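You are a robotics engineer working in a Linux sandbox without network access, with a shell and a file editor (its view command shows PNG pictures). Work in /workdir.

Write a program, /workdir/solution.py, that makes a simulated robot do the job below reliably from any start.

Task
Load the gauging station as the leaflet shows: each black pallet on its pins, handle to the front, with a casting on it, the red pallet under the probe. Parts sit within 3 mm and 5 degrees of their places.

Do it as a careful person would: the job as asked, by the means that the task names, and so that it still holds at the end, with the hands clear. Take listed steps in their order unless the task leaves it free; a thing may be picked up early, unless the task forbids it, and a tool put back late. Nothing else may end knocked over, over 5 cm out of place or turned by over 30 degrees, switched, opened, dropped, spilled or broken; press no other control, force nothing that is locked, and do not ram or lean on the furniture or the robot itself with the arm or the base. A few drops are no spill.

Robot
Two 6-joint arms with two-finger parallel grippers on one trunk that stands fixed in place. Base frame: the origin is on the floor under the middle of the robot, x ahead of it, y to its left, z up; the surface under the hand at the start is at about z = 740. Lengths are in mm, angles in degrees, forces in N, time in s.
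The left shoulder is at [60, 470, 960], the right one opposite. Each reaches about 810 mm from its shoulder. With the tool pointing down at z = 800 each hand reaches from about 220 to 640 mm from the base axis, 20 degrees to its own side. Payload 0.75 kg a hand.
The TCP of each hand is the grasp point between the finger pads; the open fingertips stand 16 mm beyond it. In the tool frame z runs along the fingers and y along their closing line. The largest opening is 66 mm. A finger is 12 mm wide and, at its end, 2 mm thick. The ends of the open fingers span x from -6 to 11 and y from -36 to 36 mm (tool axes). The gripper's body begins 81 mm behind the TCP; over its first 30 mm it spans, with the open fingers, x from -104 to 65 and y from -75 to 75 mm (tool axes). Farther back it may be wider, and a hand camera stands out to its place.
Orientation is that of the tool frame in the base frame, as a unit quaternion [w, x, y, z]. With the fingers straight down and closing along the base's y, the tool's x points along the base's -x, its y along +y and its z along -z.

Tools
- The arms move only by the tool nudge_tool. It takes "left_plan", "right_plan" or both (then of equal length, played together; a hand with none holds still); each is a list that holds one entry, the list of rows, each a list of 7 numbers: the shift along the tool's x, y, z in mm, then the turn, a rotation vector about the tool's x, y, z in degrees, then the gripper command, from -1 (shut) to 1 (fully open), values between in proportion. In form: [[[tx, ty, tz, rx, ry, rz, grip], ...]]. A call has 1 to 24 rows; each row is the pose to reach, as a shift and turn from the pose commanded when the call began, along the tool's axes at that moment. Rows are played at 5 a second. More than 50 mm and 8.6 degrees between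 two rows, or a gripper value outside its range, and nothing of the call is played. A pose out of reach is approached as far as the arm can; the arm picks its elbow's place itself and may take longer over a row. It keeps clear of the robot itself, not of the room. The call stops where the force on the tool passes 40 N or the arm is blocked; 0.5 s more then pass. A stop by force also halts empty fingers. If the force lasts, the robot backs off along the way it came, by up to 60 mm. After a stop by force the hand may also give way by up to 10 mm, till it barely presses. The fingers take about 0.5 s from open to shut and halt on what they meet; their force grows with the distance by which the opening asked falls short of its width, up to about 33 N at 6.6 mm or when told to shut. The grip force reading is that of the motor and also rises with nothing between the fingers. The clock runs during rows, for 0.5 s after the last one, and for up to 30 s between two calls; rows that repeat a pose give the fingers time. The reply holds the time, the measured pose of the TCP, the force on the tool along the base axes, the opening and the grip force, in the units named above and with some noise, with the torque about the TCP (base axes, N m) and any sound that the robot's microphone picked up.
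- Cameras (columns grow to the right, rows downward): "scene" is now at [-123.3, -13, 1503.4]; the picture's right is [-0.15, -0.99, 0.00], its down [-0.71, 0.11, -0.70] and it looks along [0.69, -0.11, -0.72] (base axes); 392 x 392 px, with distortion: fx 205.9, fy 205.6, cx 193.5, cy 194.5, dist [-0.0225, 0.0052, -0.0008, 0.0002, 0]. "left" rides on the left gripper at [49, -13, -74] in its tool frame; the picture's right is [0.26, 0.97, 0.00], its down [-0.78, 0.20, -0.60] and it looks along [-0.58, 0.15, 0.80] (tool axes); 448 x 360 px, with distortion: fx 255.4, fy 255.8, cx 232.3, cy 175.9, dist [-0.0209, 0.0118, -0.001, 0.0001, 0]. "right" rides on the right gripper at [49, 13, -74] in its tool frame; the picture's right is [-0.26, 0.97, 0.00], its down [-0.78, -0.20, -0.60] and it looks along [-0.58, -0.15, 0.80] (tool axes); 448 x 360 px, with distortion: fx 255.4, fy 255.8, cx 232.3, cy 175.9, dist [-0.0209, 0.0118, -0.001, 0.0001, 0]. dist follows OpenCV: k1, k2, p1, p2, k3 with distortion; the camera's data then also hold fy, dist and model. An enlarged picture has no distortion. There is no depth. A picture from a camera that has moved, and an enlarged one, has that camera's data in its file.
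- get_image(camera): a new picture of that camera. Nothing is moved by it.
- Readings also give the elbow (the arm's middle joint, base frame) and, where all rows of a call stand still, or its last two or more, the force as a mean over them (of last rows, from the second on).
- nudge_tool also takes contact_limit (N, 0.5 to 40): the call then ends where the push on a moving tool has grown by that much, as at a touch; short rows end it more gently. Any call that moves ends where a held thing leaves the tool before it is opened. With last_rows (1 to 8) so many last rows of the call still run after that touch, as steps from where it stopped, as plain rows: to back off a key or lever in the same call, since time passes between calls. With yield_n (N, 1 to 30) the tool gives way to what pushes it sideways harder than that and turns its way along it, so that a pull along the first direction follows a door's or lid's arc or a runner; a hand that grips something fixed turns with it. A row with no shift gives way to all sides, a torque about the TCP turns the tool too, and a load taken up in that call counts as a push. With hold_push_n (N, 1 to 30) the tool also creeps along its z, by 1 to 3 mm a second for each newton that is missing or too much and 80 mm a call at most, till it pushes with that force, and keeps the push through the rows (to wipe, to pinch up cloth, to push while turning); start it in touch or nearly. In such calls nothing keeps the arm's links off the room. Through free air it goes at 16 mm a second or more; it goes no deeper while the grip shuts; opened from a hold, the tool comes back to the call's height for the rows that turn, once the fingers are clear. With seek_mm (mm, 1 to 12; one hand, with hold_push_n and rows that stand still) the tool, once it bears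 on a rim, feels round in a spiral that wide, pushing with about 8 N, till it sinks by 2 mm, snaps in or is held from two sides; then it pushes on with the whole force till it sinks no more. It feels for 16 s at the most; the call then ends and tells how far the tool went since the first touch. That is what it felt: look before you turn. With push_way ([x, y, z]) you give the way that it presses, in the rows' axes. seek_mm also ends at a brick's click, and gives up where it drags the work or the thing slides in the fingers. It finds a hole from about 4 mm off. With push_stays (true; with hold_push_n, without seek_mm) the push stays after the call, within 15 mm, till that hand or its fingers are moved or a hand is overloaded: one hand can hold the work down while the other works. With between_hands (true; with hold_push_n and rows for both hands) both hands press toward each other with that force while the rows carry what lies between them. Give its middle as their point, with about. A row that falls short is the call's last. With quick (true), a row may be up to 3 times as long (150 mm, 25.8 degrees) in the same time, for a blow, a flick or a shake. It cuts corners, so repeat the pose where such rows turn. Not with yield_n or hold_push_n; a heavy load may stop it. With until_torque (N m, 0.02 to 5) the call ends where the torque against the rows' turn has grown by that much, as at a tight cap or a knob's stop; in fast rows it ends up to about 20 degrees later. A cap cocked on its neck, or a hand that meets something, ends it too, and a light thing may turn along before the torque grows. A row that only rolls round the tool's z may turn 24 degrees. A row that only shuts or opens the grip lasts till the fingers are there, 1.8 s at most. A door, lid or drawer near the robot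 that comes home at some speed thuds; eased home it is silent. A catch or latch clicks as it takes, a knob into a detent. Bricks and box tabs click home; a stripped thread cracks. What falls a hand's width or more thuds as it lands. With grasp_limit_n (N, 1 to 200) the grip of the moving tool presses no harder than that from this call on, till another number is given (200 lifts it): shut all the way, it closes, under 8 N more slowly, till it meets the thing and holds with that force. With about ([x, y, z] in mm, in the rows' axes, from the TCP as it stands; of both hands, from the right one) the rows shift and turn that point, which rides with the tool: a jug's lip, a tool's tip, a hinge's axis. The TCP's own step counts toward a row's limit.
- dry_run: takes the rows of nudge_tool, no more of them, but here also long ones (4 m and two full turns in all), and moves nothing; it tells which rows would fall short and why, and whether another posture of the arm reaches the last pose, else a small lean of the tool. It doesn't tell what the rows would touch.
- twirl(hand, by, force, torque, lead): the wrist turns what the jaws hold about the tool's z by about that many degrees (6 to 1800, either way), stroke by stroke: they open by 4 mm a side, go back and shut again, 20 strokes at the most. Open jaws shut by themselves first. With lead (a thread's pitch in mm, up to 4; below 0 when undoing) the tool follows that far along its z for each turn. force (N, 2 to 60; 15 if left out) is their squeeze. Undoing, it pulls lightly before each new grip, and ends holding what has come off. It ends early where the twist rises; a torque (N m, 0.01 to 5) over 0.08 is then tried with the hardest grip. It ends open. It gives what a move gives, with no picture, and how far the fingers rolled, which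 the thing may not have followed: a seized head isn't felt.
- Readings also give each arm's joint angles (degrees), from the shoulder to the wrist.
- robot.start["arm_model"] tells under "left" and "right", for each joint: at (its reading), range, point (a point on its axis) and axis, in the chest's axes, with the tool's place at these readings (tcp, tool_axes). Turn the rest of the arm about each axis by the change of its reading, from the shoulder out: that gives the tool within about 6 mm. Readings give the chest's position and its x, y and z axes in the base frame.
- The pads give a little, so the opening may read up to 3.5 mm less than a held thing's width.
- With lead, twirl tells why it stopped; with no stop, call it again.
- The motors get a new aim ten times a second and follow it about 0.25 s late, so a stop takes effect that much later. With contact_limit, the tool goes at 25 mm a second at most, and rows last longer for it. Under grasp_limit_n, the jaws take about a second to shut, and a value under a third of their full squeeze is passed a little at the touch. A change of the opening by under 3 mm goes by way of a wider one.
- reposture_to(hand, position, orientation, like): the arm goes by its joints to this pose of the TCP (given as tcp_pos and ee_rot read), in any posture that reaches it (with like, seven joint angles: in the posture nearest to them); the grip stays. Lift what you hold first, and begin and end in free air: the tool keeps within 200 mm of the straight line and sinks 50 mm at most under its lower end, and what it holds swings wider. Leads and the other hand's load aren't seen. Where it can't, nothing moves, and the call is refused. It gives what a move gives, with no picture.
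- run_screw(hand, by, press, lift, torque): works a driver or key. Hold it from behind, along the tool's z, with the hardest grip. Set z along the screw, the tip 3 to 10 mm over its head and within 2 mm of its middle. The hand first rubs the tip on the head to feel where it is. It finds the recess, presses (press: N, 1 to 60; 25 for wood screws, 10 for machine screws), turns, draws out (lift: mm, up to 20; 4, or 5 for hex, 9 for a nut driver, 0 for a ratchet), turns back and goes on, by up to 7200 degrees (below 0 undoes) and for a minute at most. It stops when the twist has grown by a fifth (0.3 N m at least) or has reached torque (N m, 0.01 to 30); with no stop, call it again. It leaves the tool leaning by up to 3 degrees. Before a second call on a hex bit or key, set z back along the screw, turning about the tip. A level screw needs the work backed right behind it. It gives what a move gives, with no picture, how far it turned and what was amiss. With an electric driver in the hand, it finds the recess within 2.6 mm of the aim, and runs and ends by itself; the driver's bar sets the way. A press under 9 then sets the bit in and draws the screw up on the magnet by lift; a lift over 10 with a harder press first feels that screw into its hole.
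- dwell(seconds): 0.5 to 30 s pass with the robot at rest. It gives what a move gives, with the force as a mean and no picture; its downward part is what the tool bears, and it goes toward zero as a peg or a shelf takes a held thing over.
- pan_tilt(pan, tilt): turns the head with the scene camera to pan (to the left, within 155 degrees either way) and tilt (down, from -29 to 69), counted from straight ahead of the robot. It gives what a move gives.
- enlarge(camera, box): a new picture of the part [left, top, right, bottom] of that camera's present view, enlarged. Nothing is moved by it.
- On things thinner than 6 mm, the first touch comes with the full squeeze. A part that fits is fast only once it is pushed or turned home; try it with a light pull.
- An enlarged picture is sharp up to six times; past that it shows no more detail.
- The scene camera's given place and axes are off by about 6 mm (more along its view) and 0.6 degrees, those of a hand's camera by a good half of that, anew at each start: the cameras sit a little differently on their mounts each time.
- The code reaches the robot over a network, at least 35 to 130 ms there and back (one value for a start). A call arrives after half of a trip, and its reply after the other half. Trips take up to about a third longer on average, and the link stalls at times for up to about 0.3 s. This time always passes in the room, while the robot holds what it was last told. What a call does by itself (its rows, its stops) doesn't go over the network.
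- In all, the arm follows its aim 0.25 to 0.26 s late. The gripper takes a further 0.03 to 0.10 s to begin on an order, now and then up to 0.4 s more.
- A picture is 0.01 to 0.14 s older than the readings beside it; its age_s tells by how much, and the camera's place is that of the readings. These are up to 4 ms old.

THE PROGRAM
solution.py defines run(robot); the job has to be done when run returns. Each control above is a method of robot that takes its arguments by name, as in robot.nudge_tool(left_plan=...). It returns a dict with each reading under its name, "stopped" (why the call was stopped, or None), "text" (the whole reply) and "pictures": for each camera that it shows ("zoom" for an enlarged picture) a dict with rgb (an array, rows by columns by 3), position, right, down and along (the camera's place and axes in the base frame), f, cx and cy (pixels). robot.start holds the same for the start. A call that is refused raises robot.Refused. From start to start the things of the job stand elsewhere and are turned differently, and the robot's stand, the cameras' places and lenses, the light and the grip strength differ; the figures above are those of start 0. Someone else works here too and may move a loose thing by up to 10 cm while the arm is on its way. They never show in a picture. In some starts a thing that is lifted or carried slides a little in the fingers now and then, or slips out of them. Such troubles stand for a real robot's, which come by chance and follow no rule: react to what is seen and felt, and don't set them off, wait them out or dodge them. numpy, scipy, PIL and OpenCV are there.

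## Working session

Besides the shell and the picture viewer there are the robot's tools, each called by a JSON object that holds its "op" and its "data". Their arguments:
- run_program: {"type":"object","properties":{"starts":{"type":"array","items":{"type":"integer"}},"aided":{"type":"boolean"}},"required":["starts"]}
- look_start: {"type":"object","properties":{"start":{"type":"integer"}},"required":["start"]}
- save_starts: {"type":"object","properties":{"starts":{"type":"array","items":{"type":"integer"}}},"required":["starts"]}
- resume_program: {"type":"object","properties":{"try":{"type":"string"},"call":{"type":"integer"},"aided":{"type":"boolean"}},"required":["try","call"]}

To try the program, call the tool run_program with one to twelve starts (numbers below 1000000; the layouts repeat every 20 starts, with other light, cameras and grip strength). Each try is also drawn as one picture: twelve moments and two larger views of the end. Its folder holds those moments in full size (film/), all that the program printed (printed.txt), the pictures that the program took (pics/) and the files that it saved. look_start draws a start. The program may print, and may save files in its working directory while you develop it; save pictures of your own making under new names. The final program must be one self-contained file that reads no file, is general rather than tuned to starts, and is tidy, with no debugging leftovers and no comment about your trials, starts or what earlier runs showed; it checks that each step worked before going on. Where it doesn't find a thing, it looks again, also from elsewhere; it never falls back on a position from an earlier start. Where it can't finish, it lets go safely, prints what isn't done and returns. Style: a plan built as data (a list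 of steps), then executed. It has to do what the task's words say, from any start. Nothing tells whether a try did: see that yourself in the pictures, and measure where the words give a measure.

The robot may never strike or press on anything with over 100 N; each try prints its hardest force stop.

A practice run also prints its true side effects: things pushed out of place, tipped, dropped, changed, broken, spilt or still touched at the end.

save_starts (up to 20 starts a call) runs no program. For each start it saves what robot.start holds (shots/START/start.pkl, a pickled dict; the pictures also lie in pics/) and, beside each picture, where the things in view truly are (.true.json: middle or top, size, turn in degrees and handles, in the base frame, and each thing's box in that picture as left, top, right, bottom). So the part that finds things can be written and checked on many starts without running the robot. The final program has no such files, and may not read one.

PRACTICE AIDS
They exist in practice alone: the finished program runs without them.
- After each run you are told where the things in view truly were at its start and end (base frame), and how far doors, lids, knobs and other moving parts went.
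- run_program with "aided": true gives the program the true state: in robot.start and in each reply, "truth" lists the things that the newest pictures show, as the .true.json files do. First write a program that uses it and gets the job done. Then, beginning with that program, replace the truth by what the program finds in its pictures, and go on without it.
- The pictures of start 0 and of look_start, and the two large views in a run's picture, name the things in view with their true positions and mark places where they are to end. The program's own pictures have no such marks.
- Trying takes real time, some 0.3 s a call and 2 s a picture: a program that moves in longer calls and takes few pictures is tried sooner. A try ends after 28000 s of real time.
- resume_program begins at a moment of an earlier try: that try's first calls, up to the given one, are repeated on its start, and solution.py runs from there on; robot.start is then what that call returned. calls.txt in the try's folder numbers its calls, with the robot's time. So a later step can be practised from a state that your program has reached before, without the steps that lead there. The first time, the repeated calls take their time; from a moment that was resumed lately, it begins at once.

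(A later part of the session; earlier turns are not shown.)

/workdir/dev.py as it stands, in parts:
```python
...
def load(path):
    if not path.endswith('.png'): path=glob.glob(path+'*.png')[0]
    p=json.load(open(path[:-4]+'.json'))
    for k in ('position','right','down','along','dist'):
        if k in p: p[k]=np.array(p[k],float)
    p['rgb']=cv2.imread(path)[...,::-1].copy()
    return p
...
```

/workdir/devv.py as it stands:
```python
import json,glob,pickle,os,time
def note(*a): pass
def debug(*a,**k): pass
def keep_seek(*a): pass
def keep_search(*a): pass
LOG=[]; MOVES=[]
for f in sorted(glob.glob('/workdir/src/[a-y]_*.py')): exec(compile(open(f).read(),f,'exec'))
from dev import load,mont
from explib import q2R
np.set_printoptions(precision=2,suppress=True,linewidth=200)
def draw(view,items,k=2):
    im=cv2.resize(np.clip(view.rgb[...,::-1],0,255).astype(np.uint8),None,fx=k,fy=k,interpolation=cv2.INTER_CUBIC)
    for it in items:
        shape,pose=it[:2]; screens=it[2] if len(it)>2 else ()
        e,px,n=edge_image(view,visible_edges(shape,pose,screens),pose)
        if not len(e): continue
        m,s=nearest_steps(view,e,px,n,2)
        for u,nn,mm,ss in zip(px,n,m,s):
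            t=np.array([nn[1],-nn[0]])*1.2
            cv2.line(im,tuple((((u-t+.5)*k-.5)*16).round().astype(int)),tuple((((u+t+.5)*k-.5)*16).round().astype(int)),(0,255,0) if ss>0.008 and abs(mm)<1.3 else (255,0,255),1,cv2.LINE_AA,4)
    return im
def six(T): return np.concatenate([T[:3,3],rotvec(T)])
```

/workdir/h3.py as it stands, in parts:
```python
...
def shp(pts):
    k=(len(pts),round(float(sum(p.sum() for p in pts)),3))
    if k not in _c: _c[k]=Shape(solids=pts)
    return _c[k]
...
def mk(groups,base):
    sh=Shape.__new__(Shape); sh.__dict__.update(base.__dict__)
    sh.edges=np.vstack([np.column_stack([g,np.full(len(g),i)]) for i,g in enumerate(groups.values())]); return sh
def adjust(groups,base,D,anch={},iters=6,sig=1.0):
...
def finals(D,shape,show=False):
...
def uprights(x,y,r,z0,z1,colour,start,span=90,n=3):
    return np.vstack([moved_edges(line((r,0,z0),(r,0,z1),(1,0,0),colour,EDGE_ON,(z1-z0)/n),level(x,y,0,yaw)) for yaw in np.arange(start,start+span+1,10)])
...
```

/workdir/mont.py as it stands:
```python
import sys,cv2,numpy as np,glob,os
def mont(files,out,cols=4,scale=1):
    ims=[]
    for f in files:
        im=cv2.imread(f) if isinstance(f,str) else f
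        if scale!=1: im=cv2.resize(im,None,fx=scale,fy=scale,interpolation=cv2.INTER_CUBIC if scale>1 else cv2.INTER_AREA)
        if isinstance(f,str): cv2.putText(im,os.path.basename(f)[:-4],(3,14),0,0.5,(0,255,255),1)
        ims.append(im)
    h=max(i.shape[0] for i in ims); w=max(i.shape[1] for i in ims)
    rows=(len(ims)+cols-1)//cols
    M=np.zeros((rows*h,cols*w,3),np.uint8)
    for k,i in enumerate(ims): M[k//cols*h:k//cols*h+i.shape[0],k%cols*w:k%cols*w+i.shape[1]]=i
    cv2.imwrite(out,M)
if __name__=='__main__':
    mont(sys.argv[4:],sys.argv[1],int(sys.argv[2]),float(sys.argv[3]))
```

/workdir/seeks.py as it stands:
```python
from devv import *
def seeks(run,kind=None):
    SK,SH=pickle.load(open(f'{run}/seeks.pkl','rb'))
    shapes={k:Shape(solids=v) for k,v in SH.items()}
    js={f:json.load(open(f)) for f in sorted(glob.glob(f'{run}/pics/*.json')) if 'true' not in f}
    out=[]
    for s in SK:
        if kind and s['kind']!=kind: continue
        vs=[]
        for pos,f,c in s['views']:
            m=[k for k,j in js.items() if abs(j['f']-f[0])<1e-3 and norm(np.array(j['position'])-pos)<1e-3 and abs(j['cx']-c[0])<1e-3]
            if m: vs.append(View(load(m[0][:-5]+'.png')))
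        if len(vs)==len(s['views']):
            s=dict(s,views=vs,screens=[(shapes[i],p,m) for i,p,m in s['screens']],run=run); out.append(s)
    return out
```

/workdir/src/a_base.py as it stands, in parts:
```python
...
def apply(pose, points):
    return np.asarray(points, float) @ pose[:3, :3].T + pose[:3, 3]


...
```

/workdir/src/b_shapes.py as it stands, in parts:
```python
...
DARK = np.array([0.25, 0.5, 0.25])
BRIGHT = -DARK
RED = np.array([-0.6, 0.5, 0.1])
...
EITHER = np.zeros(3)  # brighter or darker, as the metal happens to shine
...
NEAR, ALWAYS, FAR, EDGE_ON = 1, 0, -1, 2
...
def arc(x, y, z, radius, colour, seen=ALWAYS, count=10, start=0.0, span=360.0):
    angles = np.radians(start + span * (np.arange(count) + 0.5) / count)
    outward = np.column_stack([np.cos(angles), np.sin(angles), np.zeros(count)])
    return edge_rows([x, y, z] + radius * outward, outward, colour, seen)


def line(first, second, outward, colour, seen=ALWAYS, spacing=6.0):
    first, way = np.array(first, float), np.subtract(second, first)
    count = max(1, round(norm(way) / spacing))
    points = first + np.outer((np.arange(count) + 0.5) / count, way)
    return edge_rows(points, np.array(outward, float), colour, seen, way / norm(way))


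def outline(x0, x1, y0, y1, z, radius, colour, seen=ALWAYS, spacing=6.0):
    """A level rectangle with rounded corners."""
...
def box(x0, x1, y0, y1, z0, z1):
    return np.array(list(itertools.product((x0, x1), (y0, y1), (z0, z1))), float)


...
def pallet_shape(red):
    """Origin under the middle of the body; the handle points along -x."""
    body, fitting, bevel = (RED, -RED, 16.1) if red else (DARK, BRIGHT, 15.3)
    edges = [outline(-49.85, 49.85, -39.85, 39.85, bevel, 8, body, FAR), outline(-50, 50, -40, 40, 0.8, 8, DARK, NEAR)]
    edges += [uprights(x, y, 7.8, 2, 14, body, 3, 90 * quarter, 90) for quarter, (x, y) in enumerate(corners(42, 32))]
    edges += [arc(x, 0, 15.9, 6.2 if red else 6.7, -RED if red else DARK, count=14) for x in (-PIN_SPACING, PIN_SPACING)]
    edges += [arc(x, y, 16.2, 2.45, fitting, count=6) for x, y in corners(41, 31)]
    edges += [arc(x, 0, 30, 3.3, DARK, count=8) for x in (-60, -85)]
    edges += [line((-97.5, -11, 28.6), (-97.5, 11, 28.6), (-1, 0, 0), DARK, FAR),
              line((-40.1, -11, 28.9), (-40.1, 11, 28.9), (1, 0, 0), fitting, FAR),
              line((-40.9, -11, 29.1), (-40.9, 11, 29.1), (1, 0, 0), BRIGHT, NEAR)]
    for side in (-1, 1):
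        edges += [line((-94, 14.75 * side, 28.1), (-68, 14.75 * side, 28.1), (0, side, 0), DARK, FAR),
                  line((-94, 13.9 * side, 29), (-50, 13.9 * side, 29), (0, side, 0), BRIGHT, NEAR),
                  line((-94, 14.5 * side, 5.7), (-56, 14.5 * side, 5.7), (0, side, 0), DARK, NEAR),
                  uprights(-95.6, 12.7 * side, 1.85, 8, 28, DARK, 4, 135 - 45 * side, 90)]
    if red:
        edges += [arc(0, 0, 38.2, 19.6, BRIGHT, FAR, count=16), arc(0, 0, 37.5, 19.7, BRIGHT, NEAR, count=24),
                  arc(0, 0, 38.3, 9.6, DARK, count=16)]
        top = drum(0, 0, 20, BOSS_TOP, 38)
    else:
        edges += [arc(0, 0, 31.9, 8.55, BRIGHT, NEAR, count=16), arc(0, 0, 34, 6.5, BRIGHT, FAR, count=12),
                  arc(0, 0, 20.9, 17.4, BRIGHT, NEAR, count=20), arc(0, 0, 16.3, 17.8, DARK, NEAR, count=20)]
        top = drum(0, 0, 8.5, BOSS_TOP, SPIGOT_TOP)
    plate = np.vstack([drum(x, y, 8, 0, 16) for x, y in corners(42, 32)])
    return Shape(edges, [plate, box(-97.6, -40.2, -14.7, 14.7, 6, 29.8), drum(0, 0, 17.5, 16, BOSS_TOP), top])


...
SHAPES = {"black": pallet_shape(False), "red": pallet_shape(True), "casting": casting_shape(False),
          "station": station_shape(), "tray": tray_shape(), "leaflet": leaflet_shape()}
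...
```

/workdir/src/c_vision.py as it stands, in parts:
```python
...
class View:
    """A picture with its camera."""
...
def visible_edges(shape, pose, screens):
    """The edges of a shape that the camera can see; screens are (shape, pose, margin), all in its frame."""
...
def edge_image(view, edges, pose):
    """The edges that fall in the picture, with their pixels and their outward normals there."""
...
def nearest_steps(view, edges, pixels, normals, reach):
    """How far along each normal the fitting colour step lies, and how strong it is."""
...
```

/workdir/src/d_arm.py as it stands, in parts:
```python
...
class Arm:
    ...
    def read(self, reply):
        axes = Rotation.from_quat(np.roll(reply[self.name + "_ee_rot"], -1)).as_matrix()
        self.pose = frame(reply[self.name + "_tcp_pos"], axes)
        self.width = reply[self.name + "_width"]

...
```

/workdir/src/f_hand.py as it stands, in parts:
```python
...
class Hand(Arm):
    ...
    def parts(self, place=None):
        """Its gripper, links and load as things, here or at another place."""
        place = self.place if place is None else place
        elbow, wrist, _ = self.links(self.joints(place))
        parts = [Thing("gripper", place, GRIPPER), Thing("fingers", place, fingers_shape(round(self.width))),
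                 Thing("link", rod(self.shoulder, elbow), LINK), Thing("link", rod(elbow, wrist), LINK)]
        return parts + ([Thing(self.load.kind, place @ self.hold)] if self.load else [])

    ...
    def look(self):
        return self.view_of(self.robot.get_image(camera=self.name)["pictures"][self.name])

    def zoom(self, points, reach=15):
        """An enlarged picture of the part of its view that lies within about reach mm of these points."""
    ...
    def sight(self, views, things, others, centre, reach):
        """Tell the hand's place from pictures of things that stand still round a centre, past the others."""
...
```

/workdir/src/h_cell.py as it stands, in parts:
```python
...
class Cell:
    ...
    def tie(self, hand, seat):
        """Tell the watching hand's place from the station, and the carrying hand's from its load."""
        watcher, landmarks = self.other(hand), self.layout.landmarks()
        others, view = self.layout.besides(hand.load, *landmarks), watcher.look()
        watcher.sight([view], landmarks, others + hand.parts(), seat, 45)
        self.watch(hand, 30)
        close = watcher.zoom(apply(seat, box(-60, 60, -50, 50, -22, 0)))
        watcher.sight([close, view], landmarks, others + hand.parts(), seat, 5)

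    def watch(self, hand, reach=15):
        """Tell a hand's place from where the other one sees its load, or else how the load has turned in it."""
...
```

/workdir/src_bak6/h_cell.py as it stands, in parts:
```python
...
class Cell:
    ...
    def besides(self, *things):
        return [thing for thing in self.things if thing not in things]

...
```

```bash
cd /workdir && cat h3.py; cat h4.py | head -50; du -sh runs; df -h /workdir | tail -1
```

```text
from devv import *
import sys
_c={}
def shp(pts):
    k=(len(pts),round(float(sum(p.sum() for p in pts)),3))
    if k not in _c: _c[k]=Shape(solids=pts)
    return _c[k]
def data(kinds):
    D=[s for s in pickle.load(open('close.pkl','rb')) if s['kind'] in kinds]
    for s in D: s['screens']=[(shp(a),p,m) for a,p,m in s['screens']]
    return D
def mk(groups,base):
    sh=Shape.__new__(Shape); sh.__dict__.update(base.__dict__)
    sh.edges=np.vstack([np.column_stack([g,np.full(len(g),i)]) for i,g in enumerate(groups.values())]); return sh
def adjust(groups,base,D,anch={},iters=6,sig=1.0):
    sh=mk(groups,base); e0=sh.edges.copy(); G=len(groups); off=np.zeros((G,2)); poses=[s['pose'] for s in D]; V=[View(s['pic']) for s in D]
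    prior=np.full((G,2),sig)
    for k,(a,b) in anch.items(): prior[list(groups).index(k)]=(a,b)
    for it in range(iters):
        reach=[4,3,2.5,2,2,2,2,2,2][it]; H=np.zeros((2*G,)*2); g=np.zeros(len(H)); st=[]; back=[]
        gi=e0[:,13].astype(int); hor=e0[:,6:9]*[1,1,0]
        sh.edges=e0.copy(); sh.edges[:,:3]+=hor*off[gi,:1]; sh.edges[:,2]+=off[gi,1]
        for j,(v,d) in enumerate(zip(V,D)):
            P=poses[j]; e,px,nn=edge_image(v,visible_edges(sh,P,d['screens']),P); m,s=nearest_steps(v,e,px,nn,reach)
            pts=apply(P,e[:,:3]); push=nn*v.f/pts[:,2:]; push=np.column_stack([push,-(push*pts[:,:2]).sum(1)/pts[:,2]])@P[:3,:3]
            A=np.hstack([push,np.radians(np.cross(e[:,:3],push))]); J=np.zeros((len(e),2*G)); k=e[:,13].astype(int)
            J[np.arange(len(e)),2*k]=(push*e[:,6:9]*[1,1,0]).sum(1); J[np.arange(len(e)),2*k+1]=push[:,2]
            w=np.clip((s-.005)/.03,0,1)/(1+(m/(reach*.5))**2)**2/.7**2
            N=inv(A.T@(A*w[:,None])+np.eye(6)/400); B=A.T@(J*w[:,None]); a=A.T@(w*m)
            H+=J.T@(J*w[:,None])-B.T@N@B; g+=J.T@(w*m)-B.T@N@a; back.append((N,B,a))
            eye=inv(P)[:3,3]; st.append(np.column_stack([k,m,s,np.full(len(k),np.degrees(np.arcsin(eye[2]/norm(eye))))]))
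        H/=len(D)/10; g/=len(D)/10
        H+=np.diag(1/prior.ravel()**2); g-=off.ravel()/prior.ravel()**2
        x=np.linalg.solve(H,g); off+=x.reshape(G,2)
        for j,(N,B,a) in enumerate(back):
            y=N@(a-B@x); poses[j]=poses[j]@frame(y[:3],turn(y[3:]))
    st=np.vstack(st); sd=np.sqrt(np.diag(inv(H))).reshape(G,2)
    for i,k in enumerate(groups):
        r=st[st[:,0]==i]
        if len(r):
            ok=(r[:,2]>.008)&(abs(r[:,1])<1.3); lo=r[:,3]<38
            print(f'{k:14s} dr {off[i,0]:5.2f} dz {off[i,1]:5.2f} sd {sd[i]} n {len(r):5d} found {ok.mean():.2f} low {ok[lo].mean():.2f} bias low {np.mean(r[ok&lo,1]):5.2f} high {np.mean(r[ok&~lo,1]):5.2f} rms {np.sqrt(np.mean(r[ok,1]**2)):.2f} str {np.median(r[:,2]):.3f}')
    return sh,poses
def finals(D,shape,show=False):
    R=[]
    for s in D:
        if s['final'] is None: continue
        v=View(s['pic']); f=locate([v],shape,s['expected'],s['screens'],10); o=frame(s['final'][:3],turn(s['final'][3:]))@inv(s['pose'])@f.pose
        eye=inv(f.pose)[:3,3]; u=eye/norm(eye); d=o[:3,3]@u; d0=s['final'][:3]@u
        R.append((d0,d,norm(o[:3,3]-d*u),f.share,s['share'],norm(rotvec(o))))
        if show: print(s['run'][5:],s['n'],f'dist {norm(eye):.0f} el {np.degrees(np.arcsin(u[2])):.0f}',np.array(R[-1]))
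    R=np.array(R); R=R[abs(R[:,0])<6]; print('n',len(R),'mean',R.mean(0),'sd',R.std(0),'max',abs(R).max(0),'min share',R[:,3].min())
def uprights(x,y,r,z0,z1,colour,start,span=90,n=3):
    return np.vstack([moved_edges(line((r,0,z0),(r,0,z1),(1,0,0),colour,EDGE_ON,(z1-z0)/n),level(x,y,0,yaw)) for yaw in np.arange(start,start+span+1,10)])
def pallet_groups(red):
    body,fitting=(RED,-RED) if red else (DARK,BRIGHT); V=np.vstack
    g=dict(far=outline(-49.95, 49.95, -39.95, 39.95, 15.8, 8, body, FAR), bottom=outline(-49.85, 49.85, -39.85, 39.85, 0.4, 8, DARK, NEAR),
      neartop=outline(-49.9, 49.9, -39.9, 39.9, 15.2, 8, BRIGHT, NEAR, spacing=12),
      holes=V([arc(x, 0, 15.9, 6.4 if red else 6.8, -RED if red else DARK, count=14) for x in (-28,28)]),
      screws=V([arc(x, y, 16.3, 2.5, fitting, count=6) for x, y in corners(41, 31)]),
      hscrews=V([arc(x, 0, 30.2, 3.4, DARK, count=8) for x in (-60, -85)]),
      hendfar=line((-97.2, -11, 29.4), (-97.2, 11, 29.4), (-1, 0, 0), DARK, FAR), hendnear=line((-97.0, -11, 29.4), (-97.0, 11, 29.4), (-1, 0, 0), BRIGHT, NEAR),
      hinfar=line((-40.1, -11, 28.9), (-40.1, 11, 28.9), (1, 0, 0), fitting, FAR), hinnear=line((-40.7, -11, 29.2), (-40.7, 11, 29.2), (1, 0, 0), BRIGHT, NEAR),
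      hsidefar=V([line((-94, 14.6 * side, 28.4), (-68, 14.6 * side, 28.4), (0, side, 0), DARK, FAR) for side in (-1,1)]),
      hsidenear=V([line((-94, 14.1 * side, 29.3), (-50, 14.1 * side, 29.3), (0, side, 0), BRIGHT, NEAR) for side in (-1,1)]),
      hbottom=V([line((-94, 14.6 * side, 6), (-56, 14.6 * side, 6), (0, side, 0), DARK, NEAR) for side in (-1,1)]),
      hendbottom=line((-97.4, -11, 6), (-97.4, 11, 6), (-1, 0, 0), DARK, NEAR),
      corners=V([uprights(x,y,8,2,14,body,a) for x,y,a in((42,32,0),(-42,32,90),(-42,-32,180),(42,-32,270))]),
      hcorners=V([uprights(-95.6,y,2,8,28,DARK,a,n=4) for y,a in((12.7,90),(-12.7,180))]))
    if red: g.update(ringfar=arc(0, 0, 37.85, 19.95, BRIGHT, FAR, count=24),ringnear=arc(0, 0, 37.4, 19.6, BRIGHT, NEAR, count=24),bore=arc(0, 0, 38.1, 9.7, DARK, count=16))
    else: g.update(spnear=arc(0, 0, 32, 8.5, BRIGHT, NEAR, count=16),spfar=arc(0, 0, 34, 6.8, BRIGHT, FAR, count=12),bosstop=arc(0, 0, 21.4, 17.5, BRIGHT, NEAR, count=20),bossfoot=arc(0, 0, 16.3, 17.7, DARK, NEAR, count=20))
    return g
if __name__=='__main__':
    kind=sys.argv[1]; D=data([kind,'group '+kind]); finals(D,SHAPES[kind],True)
    D2=D[::3] if kind=='black' else D
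    sh,poses=adjust(pallet_groups(kind=='red'),SHAPES[kind],D2,dict(holes=(1,.05)))
    sh.edges=sh.edges[:,:13]; finals(D,sh,True)
from h3 import *
import warnings; warnings.simplefilter('ignore')
kind=sys.argv[1]; D=data([kind,'group '+kind]); D2=D[::3] if kind=='black' else D
finals(D,SHAPES[kind])
for var in sys.argv[2:]:
    g=pallet_groups(kind=='red'); del g['hendbottom']
    if var=='a': del g['neartop'],g['hendnear']
    if var=='b': g['neartop']=outline(-49.35, 49.35, -39.35, 39.35, 16, 8, BRIGHT, NEAR, spacing=12)
    sh,poses=adjust(g,SHAPES[kind],D2,dict(holes=(1,.05)))
    sh.edges=sh.edges[:,:13]; finals(D,sh,kind=='red')
2.7G	runs
/dev/vda        252G  4.6G   77G   6% /
```

```bash
cd /workdir && cat > j4.py <<'E'
from seeks import *
import sys
D=[]
for r in sorted(glob.glob('runs/05[12]_*')):
    for s in seeks(r):
        if s['kind'] in ('red','group red','black','group black','casting','group casting') and s['share']>.5:
            v=s['views'][0]
            if s['kind'].endswith('red') or len(D)%3==0 or s['share']<.72: D.append(dict(s,views=None,rgb=v.rgb.astype(np.uint8),cam=dict(v.__dict__,rgb=None,blurs={}),screens=[([h.points for h in a.hulls],p,m) for a,p,m in s['screens']]))
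            else: D.append(None)
D=[d for d in D if d]; pickle.dump(D,open('close2.pkl','wb')); print(len(D))
E
time python3 j4.py; cat > j5.py <<'E'
from h3 import *
def data2(kind):
    D=[s for s in pickle.load(open('close2.pkl','rb')) if s['kind'].endswith(kind)]
    for s in D: s['screens']=[(shp(a),p,m) for a,p,m in s['screens']]
    return D
def view(s):
    v=View.__new__(View); v.__dict__.update(s['cam']); v.rgb=s['rgb'].astype(np.float32); v.blurs={}; return v
def groups(red):
    body, fitting, bevel = (RED, -RED, 16.1) if red else (DARK, BRIGHT, 15.3); V=np.vstack
    g=dict(far=outline(-49.85, 49.85, -39.85, 39.85, bevel, 8, body, FAR),bottom=outline(-50, 50, -40, 40, 0.8, 8, DARK, NEAR),
      corners=V([uprights(x, y, 7.8, 2, 14, body, 90*q, 90) for q,(x,y) in enumerate(corners(42,32))]),
      holes=V([arc(x, 0, 15.9, 6.2 if red else 6.7, -RED if red else DARK, count=14) for x in (-28,28)]),
      screws=V([arc(x, y, 16.2, 2.45, fitting, count=6) for x, y in corners(41, 31)]),hscrews=V([arc(x, 0, 30, 3.3, DARK, count=8) for x in (-60, -85)]),
      hend=line((-97.5, -11, 28.6), (-97.5, 11, 28.6), (-1, 0, 0), DARK, FAR),hinfar=line((-40.1, -11, 28.9), (-40.1, 11, 28.9), (1, 0, 0), fitting, FAR),hinnear=line((-40.9, -11, 29.1), (-40.9, 11, 29.1), (1, 0, 0), BRIGHT, NEAR),
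      hsfar=V([line((-94, 14.75 * s, 28.1), (-68, 14.75 * s, 28.1), (0, s, 0), DARK, FAR) for s in(-1,1)]),hsnear=V([line((-94, 13.9 * s, 29), (-50, 13.9 * s, 29), (0, s, 0), BRIGHT, NEAR) for s in(-1,1)]),
      hbottom=V([line((-94, 14.5 * s, 5.7), (-56, 14.5 * s, 5.7), (0, s, 0), DARK, NEAR) for s in(-1,1)]))
    if red: g.update(ringfar=arc(0, 0, 38.2, 19.6, BRIGHT, FAR, count=16),ringnear=arc(0, 0, 37.5, 19.7, BRIGHT, NEAR, count=24),bore=arc(0, 0, 38.3, 9.6, DARK, count=16))
    else: g.update(spnear=arc(0, 0, 31.9, 8.55, BRIGHT, NEAR, count=16),spfar=arc(0, 0, 34, 6.5, BRIGHT, FAR, count=12),bosstop=arc(0, 0, 20.9, 17.4, BRIGHT, NEAR, count=20),bossfoot=arc(0, 0, 16.3, 17.8, DARK, NEAR, count=20))
    return g
if __name__=='__main__':
  for kind in ('red','black'):
    D=data2(kind); g=groups(kind=='red'); sh=mk(g,SHAPES[kind]); cols=dict(own=None,DARK=DARK,BRIGHT=BRIGHT,RED=RED,nRED=-RED,mix=np.array([-.3,.6,.15]),nmix=-np.array([-.3,.6,.15]),EITHER=EITHER); R=[]
    print(kind,len(D),np.percentile([s['share'] for s in D],[1,5,25,50]))
    for s in D:
        v=view(s); e,px,nn=edge_image(v,visible_edges(sh,s['pose'],s['screens']),s['pose']); row=[e[:,13],np.full(len(e),s['share'])]
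        for c in cols.values():
            e2=e.copy()
            if c is not None: e2[:,9:12]=c
            m,st=nearest_steps(v,e2,px,nn,2); row.append((st>.008)&(abs(m)<1.3))
        R.append(np.column_stack(row))
    R=np.vstack(R); print(' '*16,list(cols))
    for i,k in enumerate(g):
        r=R[R[:,0]==i]; print(f'{k:9s}{len(r):6d}',r[:,2:].mean(0),' low',(r[:,1]<.76).sum(),r[r[:,1]<.76,2:].mean(0))
E
python3 j5.py
```

```text
668
red 247 [0.61 0.7  0.81 0.86]
                 ['own', 'DARK', 'BRIGHT', 'RED', 'nRED', 'mix', 'nmix', 'EITHER']
far        3782 [0.99 0.78 0.18 0.99 0.   0.96 0.   0.95]  low 383 [0.96 0.83 0.13 0.96 0.   0.96 0.   0.95]
bottom     3758 [0.7  0.7  0.28 0.99 0.   0.95 0.02 0.94]  low 370 [0.27 0.27 0.65 1.   0.   0.82 0.12 0.88]
corners    1876 [0.86 0.84 0.14 0.86 0.   0.95 0.   0.91]  low 101 [0.82 0.81 0.06 0.82 0.   0.85 0.   0.87]
holes      4232 [0.93 0.88 0.01 0.01 0.93 0.57 0.22 0.89]  low 324 [0.9  0.86 0.03 0.01 0.9  0.33 0.25 0.88]
screws     3999 [0.98 0.82 0.12 0.   0.98 0.01 0.88 0.85]  low 306 [0.93 0.7  0.12 0.   0.93 0.   0.83 0.77]
hscrews    3415 [0.94 0.94 0.04 0.   0.48 0.93 0.04 0.96]  low 97 [0.86 0.86 0.02 0.   0.43 0.86 0.03 0.88]
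hend        704 [0.67 0.67 0.24 0.9  0.   0.69 0.23 0.87]  low 22 [0.41 0.41 0.09 0.5  0.   0.41 0.09 0.45]
hinfar      240 [0.97 0.33 0.42 0.   0.97 0.   0.72 0.64]  low 4 [1.   0.5  0.25 0.   1.   0.   0.5  0.75]
hinnear     187 [0.89 0.   0.89 0.   0.05 0.   0.87 0.89]  low 15 [1. 0. 1. 0. 0. 0. 1. 1.]
hsfar       274 [0.96 0.96 0.01 0.99 0.   0.97 0.01 0.97]  low 4 [1. 1. 0. 1. 0. 1. 0. 1.]
hsnear     1586 [0.76 0.   0.76 0.01 0.   0.   0.6  0.76]  low 125 [0.22 0.02 0.22 0.   0.01 0.02 0.09 0.24]
hbottom    1271 [0.85 0.85 0.1  0.64 0.01 0.84 0.09 0.93]  low 85 [0.89 0.89 0.01 0.62 0.05 0.84 0.02 0.91]
ringfar    1570 [0.6  0.36 0.6  0.42 0.44 0.4  0.57 0.94]  low 185 [0.59 0.35 0.59 0.37 0.27 0.4  0.57 0.93]
ringnear   1976 [0.92 0.02 0.92 0.01 0.86 0.   0.93 0.93]  low 226 [0.92 0.04 0.92 0.   0.83 0.   0.95 0.95]
bore       3249 [0.67 0.67 0.23 0.02 0.07 0.66 0.22 0.89]  low 369 [0.38 0.38 0.52 0.   0.06 0.36 0.5  0.9 ]
black 218 [0.81 0.84 0.89 0.92]
                 ['own', 'DARK', 'BRIGHT', 'RED', 'nRED', 'mix', 'nmix', 'EITHER']
far        4947 [0.97 0.97 0.03 0.58 0.07 0.96 0.03 0.99]  low 19 [0.32 0.32 0.68 0.16 0.   0.26 0.68 1.  ]
bottom     3015 [0.88 0.88 0.04 0.04 0.36 0.86 0.04 0.92]  low 28 [0.43 0.43 0.04 0.   0.43 0.36 0.04 0.46]
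corners    2384 [0.9  0.9  0.03 0.26 0.26 0.89 0.03 0.91]  low 12 [0.92 0.92 0.   0.42 0.   0.83 0.   0.92]
holes      5228 [0.82 0.82 0.18 0.01 0.1  0.82 0.17 0.92]  low 25 [0.92 0.92 0.08 0.   0.   0.92 0.08 1.  ]
screws     4255 [0.97 0.06 0.97 0.   0.   0.06 0.95 0.98]  low 18 [1. 0. 1. 0. 0. 0. 1. 1.]
hscrews    3124 [0.97 0.97 0.05 0.   0.67 0.97 0.06 0.98]  low 16 [0.81 0.81 0.06 0.   0.75 0.81 0.   0.88]
hend        685 [0.63 0.63 0.29 0.81 0.   0.63 0.28 0.9 ]  low 4 [0.25 0.25 0.75 1.   0.   0.25 0.75 1.  ]
hinfar      625 [0.61 0.11 0.61 0.65 0.   0.1  0.59 0.7 ]  low 0 [nan nan nan nan nan nan nan nan]
hinnear      88 [0.74 0.02 0.74 0.28 0.   0.02 0.75 0.75]  low 1 [1. 0. 1. 1. 0. 0. 1. 1.]
hsfar       608 [0.98 0.98 0.02 0.82 0.   0.98 0.01 1.  ]  low 4 [0.5  0.5  0.5  1.   0.   0.5  0.25 1.  ]
hsnear     1344 [0.92 0.   0.92 0.01 0.   0.   0.9  0.92]  low 7 [0.71 0.   0.71 0.   0.   0.   0.57 0.71]
hbottom    1170 [0.91 0.91 0.07 0.48 0.   0.92 0.06 0.96]  low 6 [1. 1. 0. 1. 0. 1. 0. 1.]
spnear     1431 [0.96 0.02 0.96 0.16 0.   0.02 0.96 0.97]  low 7 [1.   0.   1.   0.57 0.   0.   1.   1.  ]
spfar      1410 [0.94 0.   0.94 0.07 0.02 0.   0.94 0.94]  low 6 [1. 0. 1. 0. 0. 0. 1. 1.]
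bosstop    1620 [0.99 0.   0.99 0.19 0.01 0.   0.98 0.99]  low 8 [1.   0.   1.   0.12 0.   0.   1.   1.  ]
bossfoot   1604 [0.95 0.95 0.01 0.   0.05 0.95 0.01 0.94]  low 8 [1. 1. 0. 0. 0. 1. 0. 1.]
real	0m43.527s
user	0m25.101s
sys	0m11.207s
/workdir/j5.py:33: RuntimeWarning: Mean of empty slice.
  r=R[R[:,0]==i]; print(f'{k:9s}{len(r):6d}',r[:,2:].mean(0),' low',(r[:,1]<.76).sum(),r[r[:,1]<.76,2:].mean(0))
numpy/_core/_methods.py:136: RuntimeWarning: invalid value encountered in divide
  ret = um.true_divide(
```

```bash
cd /workdir && cat > j6.py <<'E'
from j5 import *
import warnings; warnings.simplefilter('ignore')
def pic(s):
    c=s['cam']; P=c['pose']; return dict(rgb=s['rgb'],f=c['f'][0],fy=c['f'][1],cx=c['centre'][0],cy=c['centre'][1],dist=c['dist'],right=P[:3,0],down=P[:3,1],along=P[:3,2],position=P[:3,3])
def fin(s):
    L=open(s['run']+'/dbg.txt').read().split('\n')
    for i,l in enumerate(L):
        if l.startswith(f"{s['n']} ") and i+2<len(L) and 'FINAL' in L[i+2] and not s['kind'].startswith('group'): return np.array(L[i+2].split('[')[1].strip(' ]').split(),float)
if __name__=='__main__':
  D=data2('red')
  for s in D: s['pic']=pic(s); s['final']=fin(s)
  finals(D,SHAPES['red'])
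  g=groups(True); g['bottom'][:,9:12]=RED; g['hend'][:,9:12]=RED; g['ringfar'][:,9:12]=EITHER; g['bore'][:,9:12]=EITHER
  finals(D,mk(g,SHAPES['red']))
  sh,poses=adjust(g,SHAPES['red'],D[::2],dict(holes=(1,.05)))
  finals(D,sh,True)
E
python3 j6.py
```

```text
n 25 mean [-0.77 -0.77  0.37  0.86  0.86  0.41] sd [1.33 1.33 0.16 0.05 0.05 0.13] max [5.15 5.15 0.69 0.94 0.94 0.75] min share 0.7899159663865546
n 25 mean [-0.77 -0.92  0.36  0.96  0.86  0.41] sd [1.33 1.26 0.17 0.03 0.05 0.13] max [5.15 4.73 0.67 1.   0.94 0.78] min share 0.8807339449541285
far            dr -0.09 dz -0.11 sd [0.08 0.11] n  1927 found 0.99 low 0.99 bias low  0.00 high  0.03 rms 0.26 str 0.128
bottom         dr -0.14 dz  0.00 sd [0.09 0.12] n  1873 found 0.99 low 1.00 bias low -0.01 high -0.00 rms 0.19 str 0.097
corners        dr -0.05 dz -0.00 sd [0.06 1.  ] n   931 found 0.89 low 0.96 bias low  0.02 high -0.13 rms 0.39 str 0.080
holes          dr  0.03 dz -0.00 sd [0.04 0.05] n  2133 found 0.93 low 0.92 bias low -0.13 high  0.07 rms 0.49 str 0.090
screws         dr  0.09 dz  0.14 sd [0.03 0.08] n  2023 found 0.98 low 0.97 bias low  0.07 high -0.11 rms 0.28 str 0.153
hscrews        dr  0.05 dz  0.18 sd [0.04 0.09] n  1733 found 0.94 low 0.91 bias low -0.16 high  0.12 rms 0.29 str 0.107
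hend           dr  0.13 dz  0.21 sd [0.2  0.27] n   434 found 0.89 low 0.80 bias low  0.35 high  0.00 rms 0.52 str 0.017
hinfar         dr -0.13 dz -0.05 sd [0.35 0.81] n   120 found 1.00 low nan bias low   nan high -0.06 rms 0.39 str 0.087
hinnear        dr -0.17 dz  0.05 sd [0.29 0.35] n    99 found 0.91 low 0.93 bias low  0.08 high -0.24 rms 0.48 str 0.098
hsfar          dr  0.15 dz -0.08 sd [0.37 0.72] n   131 found 0.95 low 1.00 bias low -0.31 high  0.01 rms 0.20 str 0.079
hsnear         dr  0.07 dz  0.24 sd [0.15 0.16] n   800 found 0.76 low 0.74 bias low -0.03 high  0.02 rms 0.25 str 0.032
hbottom        dr  0.04 dz  0.06 sd [0.18 0.19] n   643 found 0.85 low 0.97 bias low  0.05 high -0.02 rms 0.41 str 0.163
ringfar        dr  0.16 dz -0.10 sd [0.1  0.13] n   799 found 0.95 low 0.93 bias low  0.01 high -0.02 rms 0.32 str 0.120
ringnear       dr  0.10 dz  0.09 sd [0.11 0.13] n   997 found 0.92 low 0.91 bias low  0.07 high -0.12 rms 0.35 str 0.181
bore           dr  0.02 dz  0.05 sd [0.04 0.08] n  1613 found 0.88 low 0.92 bias low  0.12 high -0.10 rms 0.42 str 0.117
051_start301 87 dist 307 el 35 [-0.72 -0.67  0.68  0.92  0.79  0.34]
051_start303 84 dist 333 el 33 [-0.08  0.08  0.5   0.97  0.93  0.49]
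051_start304 82 dist 380 el 36 [-0.2   0.23  0.13  0.94  0.82  0.15]
051_start305 75 dist 401 el 44 [-0.67 -0.51  0.4   1.    0.93  0.28]
051_start307 76 dist 394 el 35 [-0.34 -0.14  0.29  0.95  0.86  0.48]
051_start308 136 dist 392 el 34 [-1.28 -1.05  0.28  0.97  0.82  0.29]
051_start309 73 dist 398 el 43 [-0.26 -0.05  0.33  0.95  0.83  0.36]
051_start311 81 dist 334 el 33 [-0.5  -0.37  0.61  0.98  0.92  0.29]
051_start314 102 dist 383 el 35 [-0.48 -0.22  0.73  0.96  0.87  0.45]
051_start315 101 dist 406 el 44 [-0.03  0.13  0.53  0.99  0.91  0.31]
051_start316 75 dist 393 el 33 [-0.4  -0.12  0.15  0.98  0.85  0.17]
051_start318 82 dist 384 el 34 [-0.59 -0.49  0.4   0.94  0.83  0.11]
052_start400 82 dist 383 el 35 [-0.44 -0.32  0.33  0.96  0.82  0.48]
052_start402 82 dist 370 el 37 [-5.15 -4.14  0.15  0.88  0.8   0.62]
052_start402 105 dist 373 el 37 [-4.2  -3.24  0.11  0.9   0.8   0.38]
052_start406 76 dist 398 el 44 [0.92 1.08 0.53 0.94 0.83 0.65]
052_start408 79 dist 390 el 34 [0.06 0.23 0.26 0.95 0.84 0.09]
052_start410 83 dist 393 el 44 [0.58 0.68 0.57 0.97 0.86 0.37]
052_start412 85 dist 395 el 44 [-1.91 -1.55  0.43  0.92  0.81  0.29]
052_start413 84 dist 394 el 44 [0.17 0.3  0.39 0.93 0.82 0.41]
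052_start414 86 dist 383 el 35 [-1.58 -1.42  0.68  0.96  0.87  0.16]
052_start415 102 dist 403 el 43 [0.27 0.33 0.4  1.   0.92 0.28]
052_start417 88 dist 396 el 33 [-0.2   0.02  0.35  0.99  0.91  0.16]
052_start419 79 dist 390 el 34 [-1.86 -1.62  0.46  0.93  0.81  0.35]
052_start437 88 dist 394 el 33 [-0.29 -0.06  0.55  1.    0.94  0.34]
n 25 mean [-0.77 -0.52  0.41  0.96  0.86  0.33] sd [1.33 1.14 0.17 0.03 0.05 0.14] max [5.15 4.14 0.73 1.   0.94 0.65] min share 0.8849557522123894
```

```bash
cd /workdir && python3 - <<'E'
def sub(path, old, new):
    s=open(path).read(); assert s.count(old)==1, (path, old, s.count(old)); open(path,'w').write(s.replace(old,new))
p='src/b_shapes.py'
sub(p,"else (DARK, BRIGHT, 15.3)","else (DARK, BRIGHT, 15.3)")
sub(p,"(RED, -RED, 16.1) if red","(RED, -RED, 16) if red")
sub(p,"outline(-50, 50, -40, 40, 0.8, 8, DARK, NEAR)]","outline(-49.9, 49.9, -39.9, 39.9, 0.8, 8, body, NEAR)]")
sub(p,"(-97.5, 11, 28.6), (-1, 0, 0), DARK, FAR)","(-97.5, 11, 28.6), (-1, 0, 0), RED, FAR)")
sub(p,"""arc(0, 0, 38.2, 19.6, BRIGHT, FAR, count=16), arc(0, 0, 37.5, 19.7, BRIGHT, NEAR, count=24),
                  arc(0, 0, 38.3, 9.6, DARK, count=16)]""","""arc(0, 0, 38.1, 19.75, EITHER, FAR, count=16), arc(0, 0, 37.6, 19.8, BRIGHT, NEAR, count=24),
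                  arc(0, 0, 38.3, 9.6, EITHER, count=16)]""")
sub(p,"arc(x, y, 16.2, 2.45, fitting, count=6)","arc(x, y, 16.3, 2.5, fitting, count=6)")
sub('src/h_cell.py','''        others, view = self.layout.besides(hand.load, *landmarks), watcher.look()
        watcher.sight([view], landmarks, others + hand.parts(), seat, 45)
        self.watch(hand, 30)
        close = watcher.zoom(apply(seat, box(-60, 60, -50, 50, -22, 0)))
        watcher.sight([close, view], landmarks, others + hand.parts(), seat, 5)
''','''        others = self.layout.besides(hand.load, *landmarks)
        watcher.sight([watcher.look()], landmarks, others + hand.parts(), seat, 45)
        self.watch(hand, 30)
        close = watcher.zoom(apply(seat, box(-60, 60, -50, 50, -22, 0)))
        watcher.sight([close, watcher.look()], landmarks, others + hand.parts(), seat, 5)
''')
E
for s in 414 415 412; do echo "## $s"; grep -v "^check\|   off" runs/052_start$s/dbg.txt | grep -B7 -A5 "TROUBLE" | cut -c1-170; done
```

```text
## 414
49 survey 
things s l t r b* b* b* c c c*
===== casting in the middle nest 484 call 205
move casting right 0.75 raw 0.85 grip z [-0.5   0.   -0.87] at 7.0 seat from [ 390.89 -114.09  744.      0.      0.    -27.04]
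50 right sights casting 1.00/132
   corr right q [ 61.5  31.9  93.5 -35.6  59.2 -71.5] shift [ 6.2  11.32  2.88] twist [-0.71 -1.87  0.15]
51 right sights casting 0.22/26
TROUBLE the right hand doesn't see the casting
search kept 1
   find casting [(0.94, 124), (0.39, 49), (0.35, 46), (0.36, 36), (0.36, 32)]
   found casting [ 391.79 -174.11  744.      0.      0.    -30.08] 0.94 124 raw z 726.0 tilt 3.0
52 survey 
things s l t r b* b* b* c c* c
## 415
61 right casting 0.90/94
   LOAD [ 0.39  2.4  41.23  0.22  0.17 -0.35] shift [-2.49  7.96 -1.81] twist [-2.83  1.51  3.92] el 57.0 aim [0. 0.]
62 right casting 0.90/91
   LOAD [-0.87 -1.21 15.64 -0.05  0.07  0.1 ] shift [-3.28  7.82 -2.11] twist [-2.69  1.63  3.97] el 59.0 aim [0. 0.]
63 right casting 0.93/90
   LOAD [  2.45   0.45   3.66   1.1  -10.57  -0.13] shift [-4.4   7.7  -0.95] twist [-2.06 -8.9   3.81] el 60.0 aim [0. 0.]
64 right casting 0.54/79
TROUBLE the right hand doesn't see the casting
65 survey 
things s l t r b* b* b* c* c? c
===== casting in the middle nest 569 call 258
move casting left 1.04 raw 0.9 grip z [-0.34  0.   -0.94] at 6.0 seat from [558.19 138.88 827.66   1.12 -10.57   0.02]
66 left sights casting 1.00/132
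   corr left q [-42.9  33.6  72.5  26.2  54.1 125.5] shift [-18.12   9.05  -3.25] twist [-1.92 -8.87  4.74]
67 left sights casting 0.99/131
   corr left q [-39.   45.5  57.6  15.9  61.4 140.7] shift [-10.79   8.69   2.66] twist [-1.47 -8.59  4.79]
TROUBLE the casting isn't where it was seen
search kept 1
   find casting [(0.42, 47), (0.43, 37), (0.39, 26), (0.32, 42), (0.31, 37)]
   find casting [(0.97, 111), (0.97, 111), (0.97, 111), (0.97, 110), (0.97, 110)]
   found casting [557.32 137.93 823.59   0.18   0.51  -0.21] 0.97 111 raw z 822.0 tilt 1.0
68 survey 
## 412
59 right sights station 0.85/406
   corr right q [ 82.4  33.2  66.  -45.9  67.3  80.9] shift [ 9.41 -6.36 -0.16] twist [-2.32 -0.84 -1.25]
60 right casting 0.93/116
   LOAD [ 0.68 -0.42 41.93  0.18 -0.42 -0.16] shift [ 0.24  3.71 -0.45] twist [-1.57  1.78 -1.13] el 77.0 aim [0. 0.]
61 right casting 0.91/118
   LOAD [ 0.06 -0.33 18.82 -0.12 -0.1   0.2 ] shift [-0.15  3.79 -0.19] twist [-1.5   1.91 -0.78] el 79.0 aim [0. 0.]
62 right casting 0.54/65
TROUBLE the right hand doesn't see the casting
move casting left 0.48 raw 1.0 grip z [-0.17  0.   -0.98] at 4.0 [479.48 266.44] from [ 461.99  136.46  865.44    0.22   -0.34 -179.52]
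search kept 1
   find casting [(0.94, 120), (0.45, 41), (0.37, 34), (0.35, 39), (0.33, 42)]
   found casting [481.43 263.67 744.     0.     0.   -19.39] 0.94 120 raw z 730.0 tilt 2.0
63 survey 
--
72 right casting 0.93/141
   FINAL [ 0.15  0.25 -0.39 -0.17 -0.09  0.38]
73 survey 
things s l t r b* b* b* c* c* c*
===== red pallet under the probe 787 call 309
move red right 0.73 raw 0.7 grip z [ 0.29  0.   -0.96] at -73.0 seat from [ 434.06 -369.86  740.      0.      0.    140.34]
74 right sights red 0.11/13
TROUBLE the right hand doesn't see the red pallet
search kept 2
   find red [(0.89, 165), (0.89, 165), (0.13, 25), (0.08, 14), (0.07, 12)]
   found red [ 367.77 -425.73  740.      0.      0.    122.44] 0.89 165 raw z 734.0 tilt 0.0
75 survey 
things s l t b* b* b* c* c* c* r
```

```bash
cd /workdir && python3 mont.py view/m.png 3 0.8 runs/052_start415/d062.jpg runs/052_start415/d063.jpg runs/052_start415/d064.jpg runs/052_start412/d060.jpg runs/052_start412/d061.jpg runs/052_start412/d062.jpg
```

```text
(no output)
```

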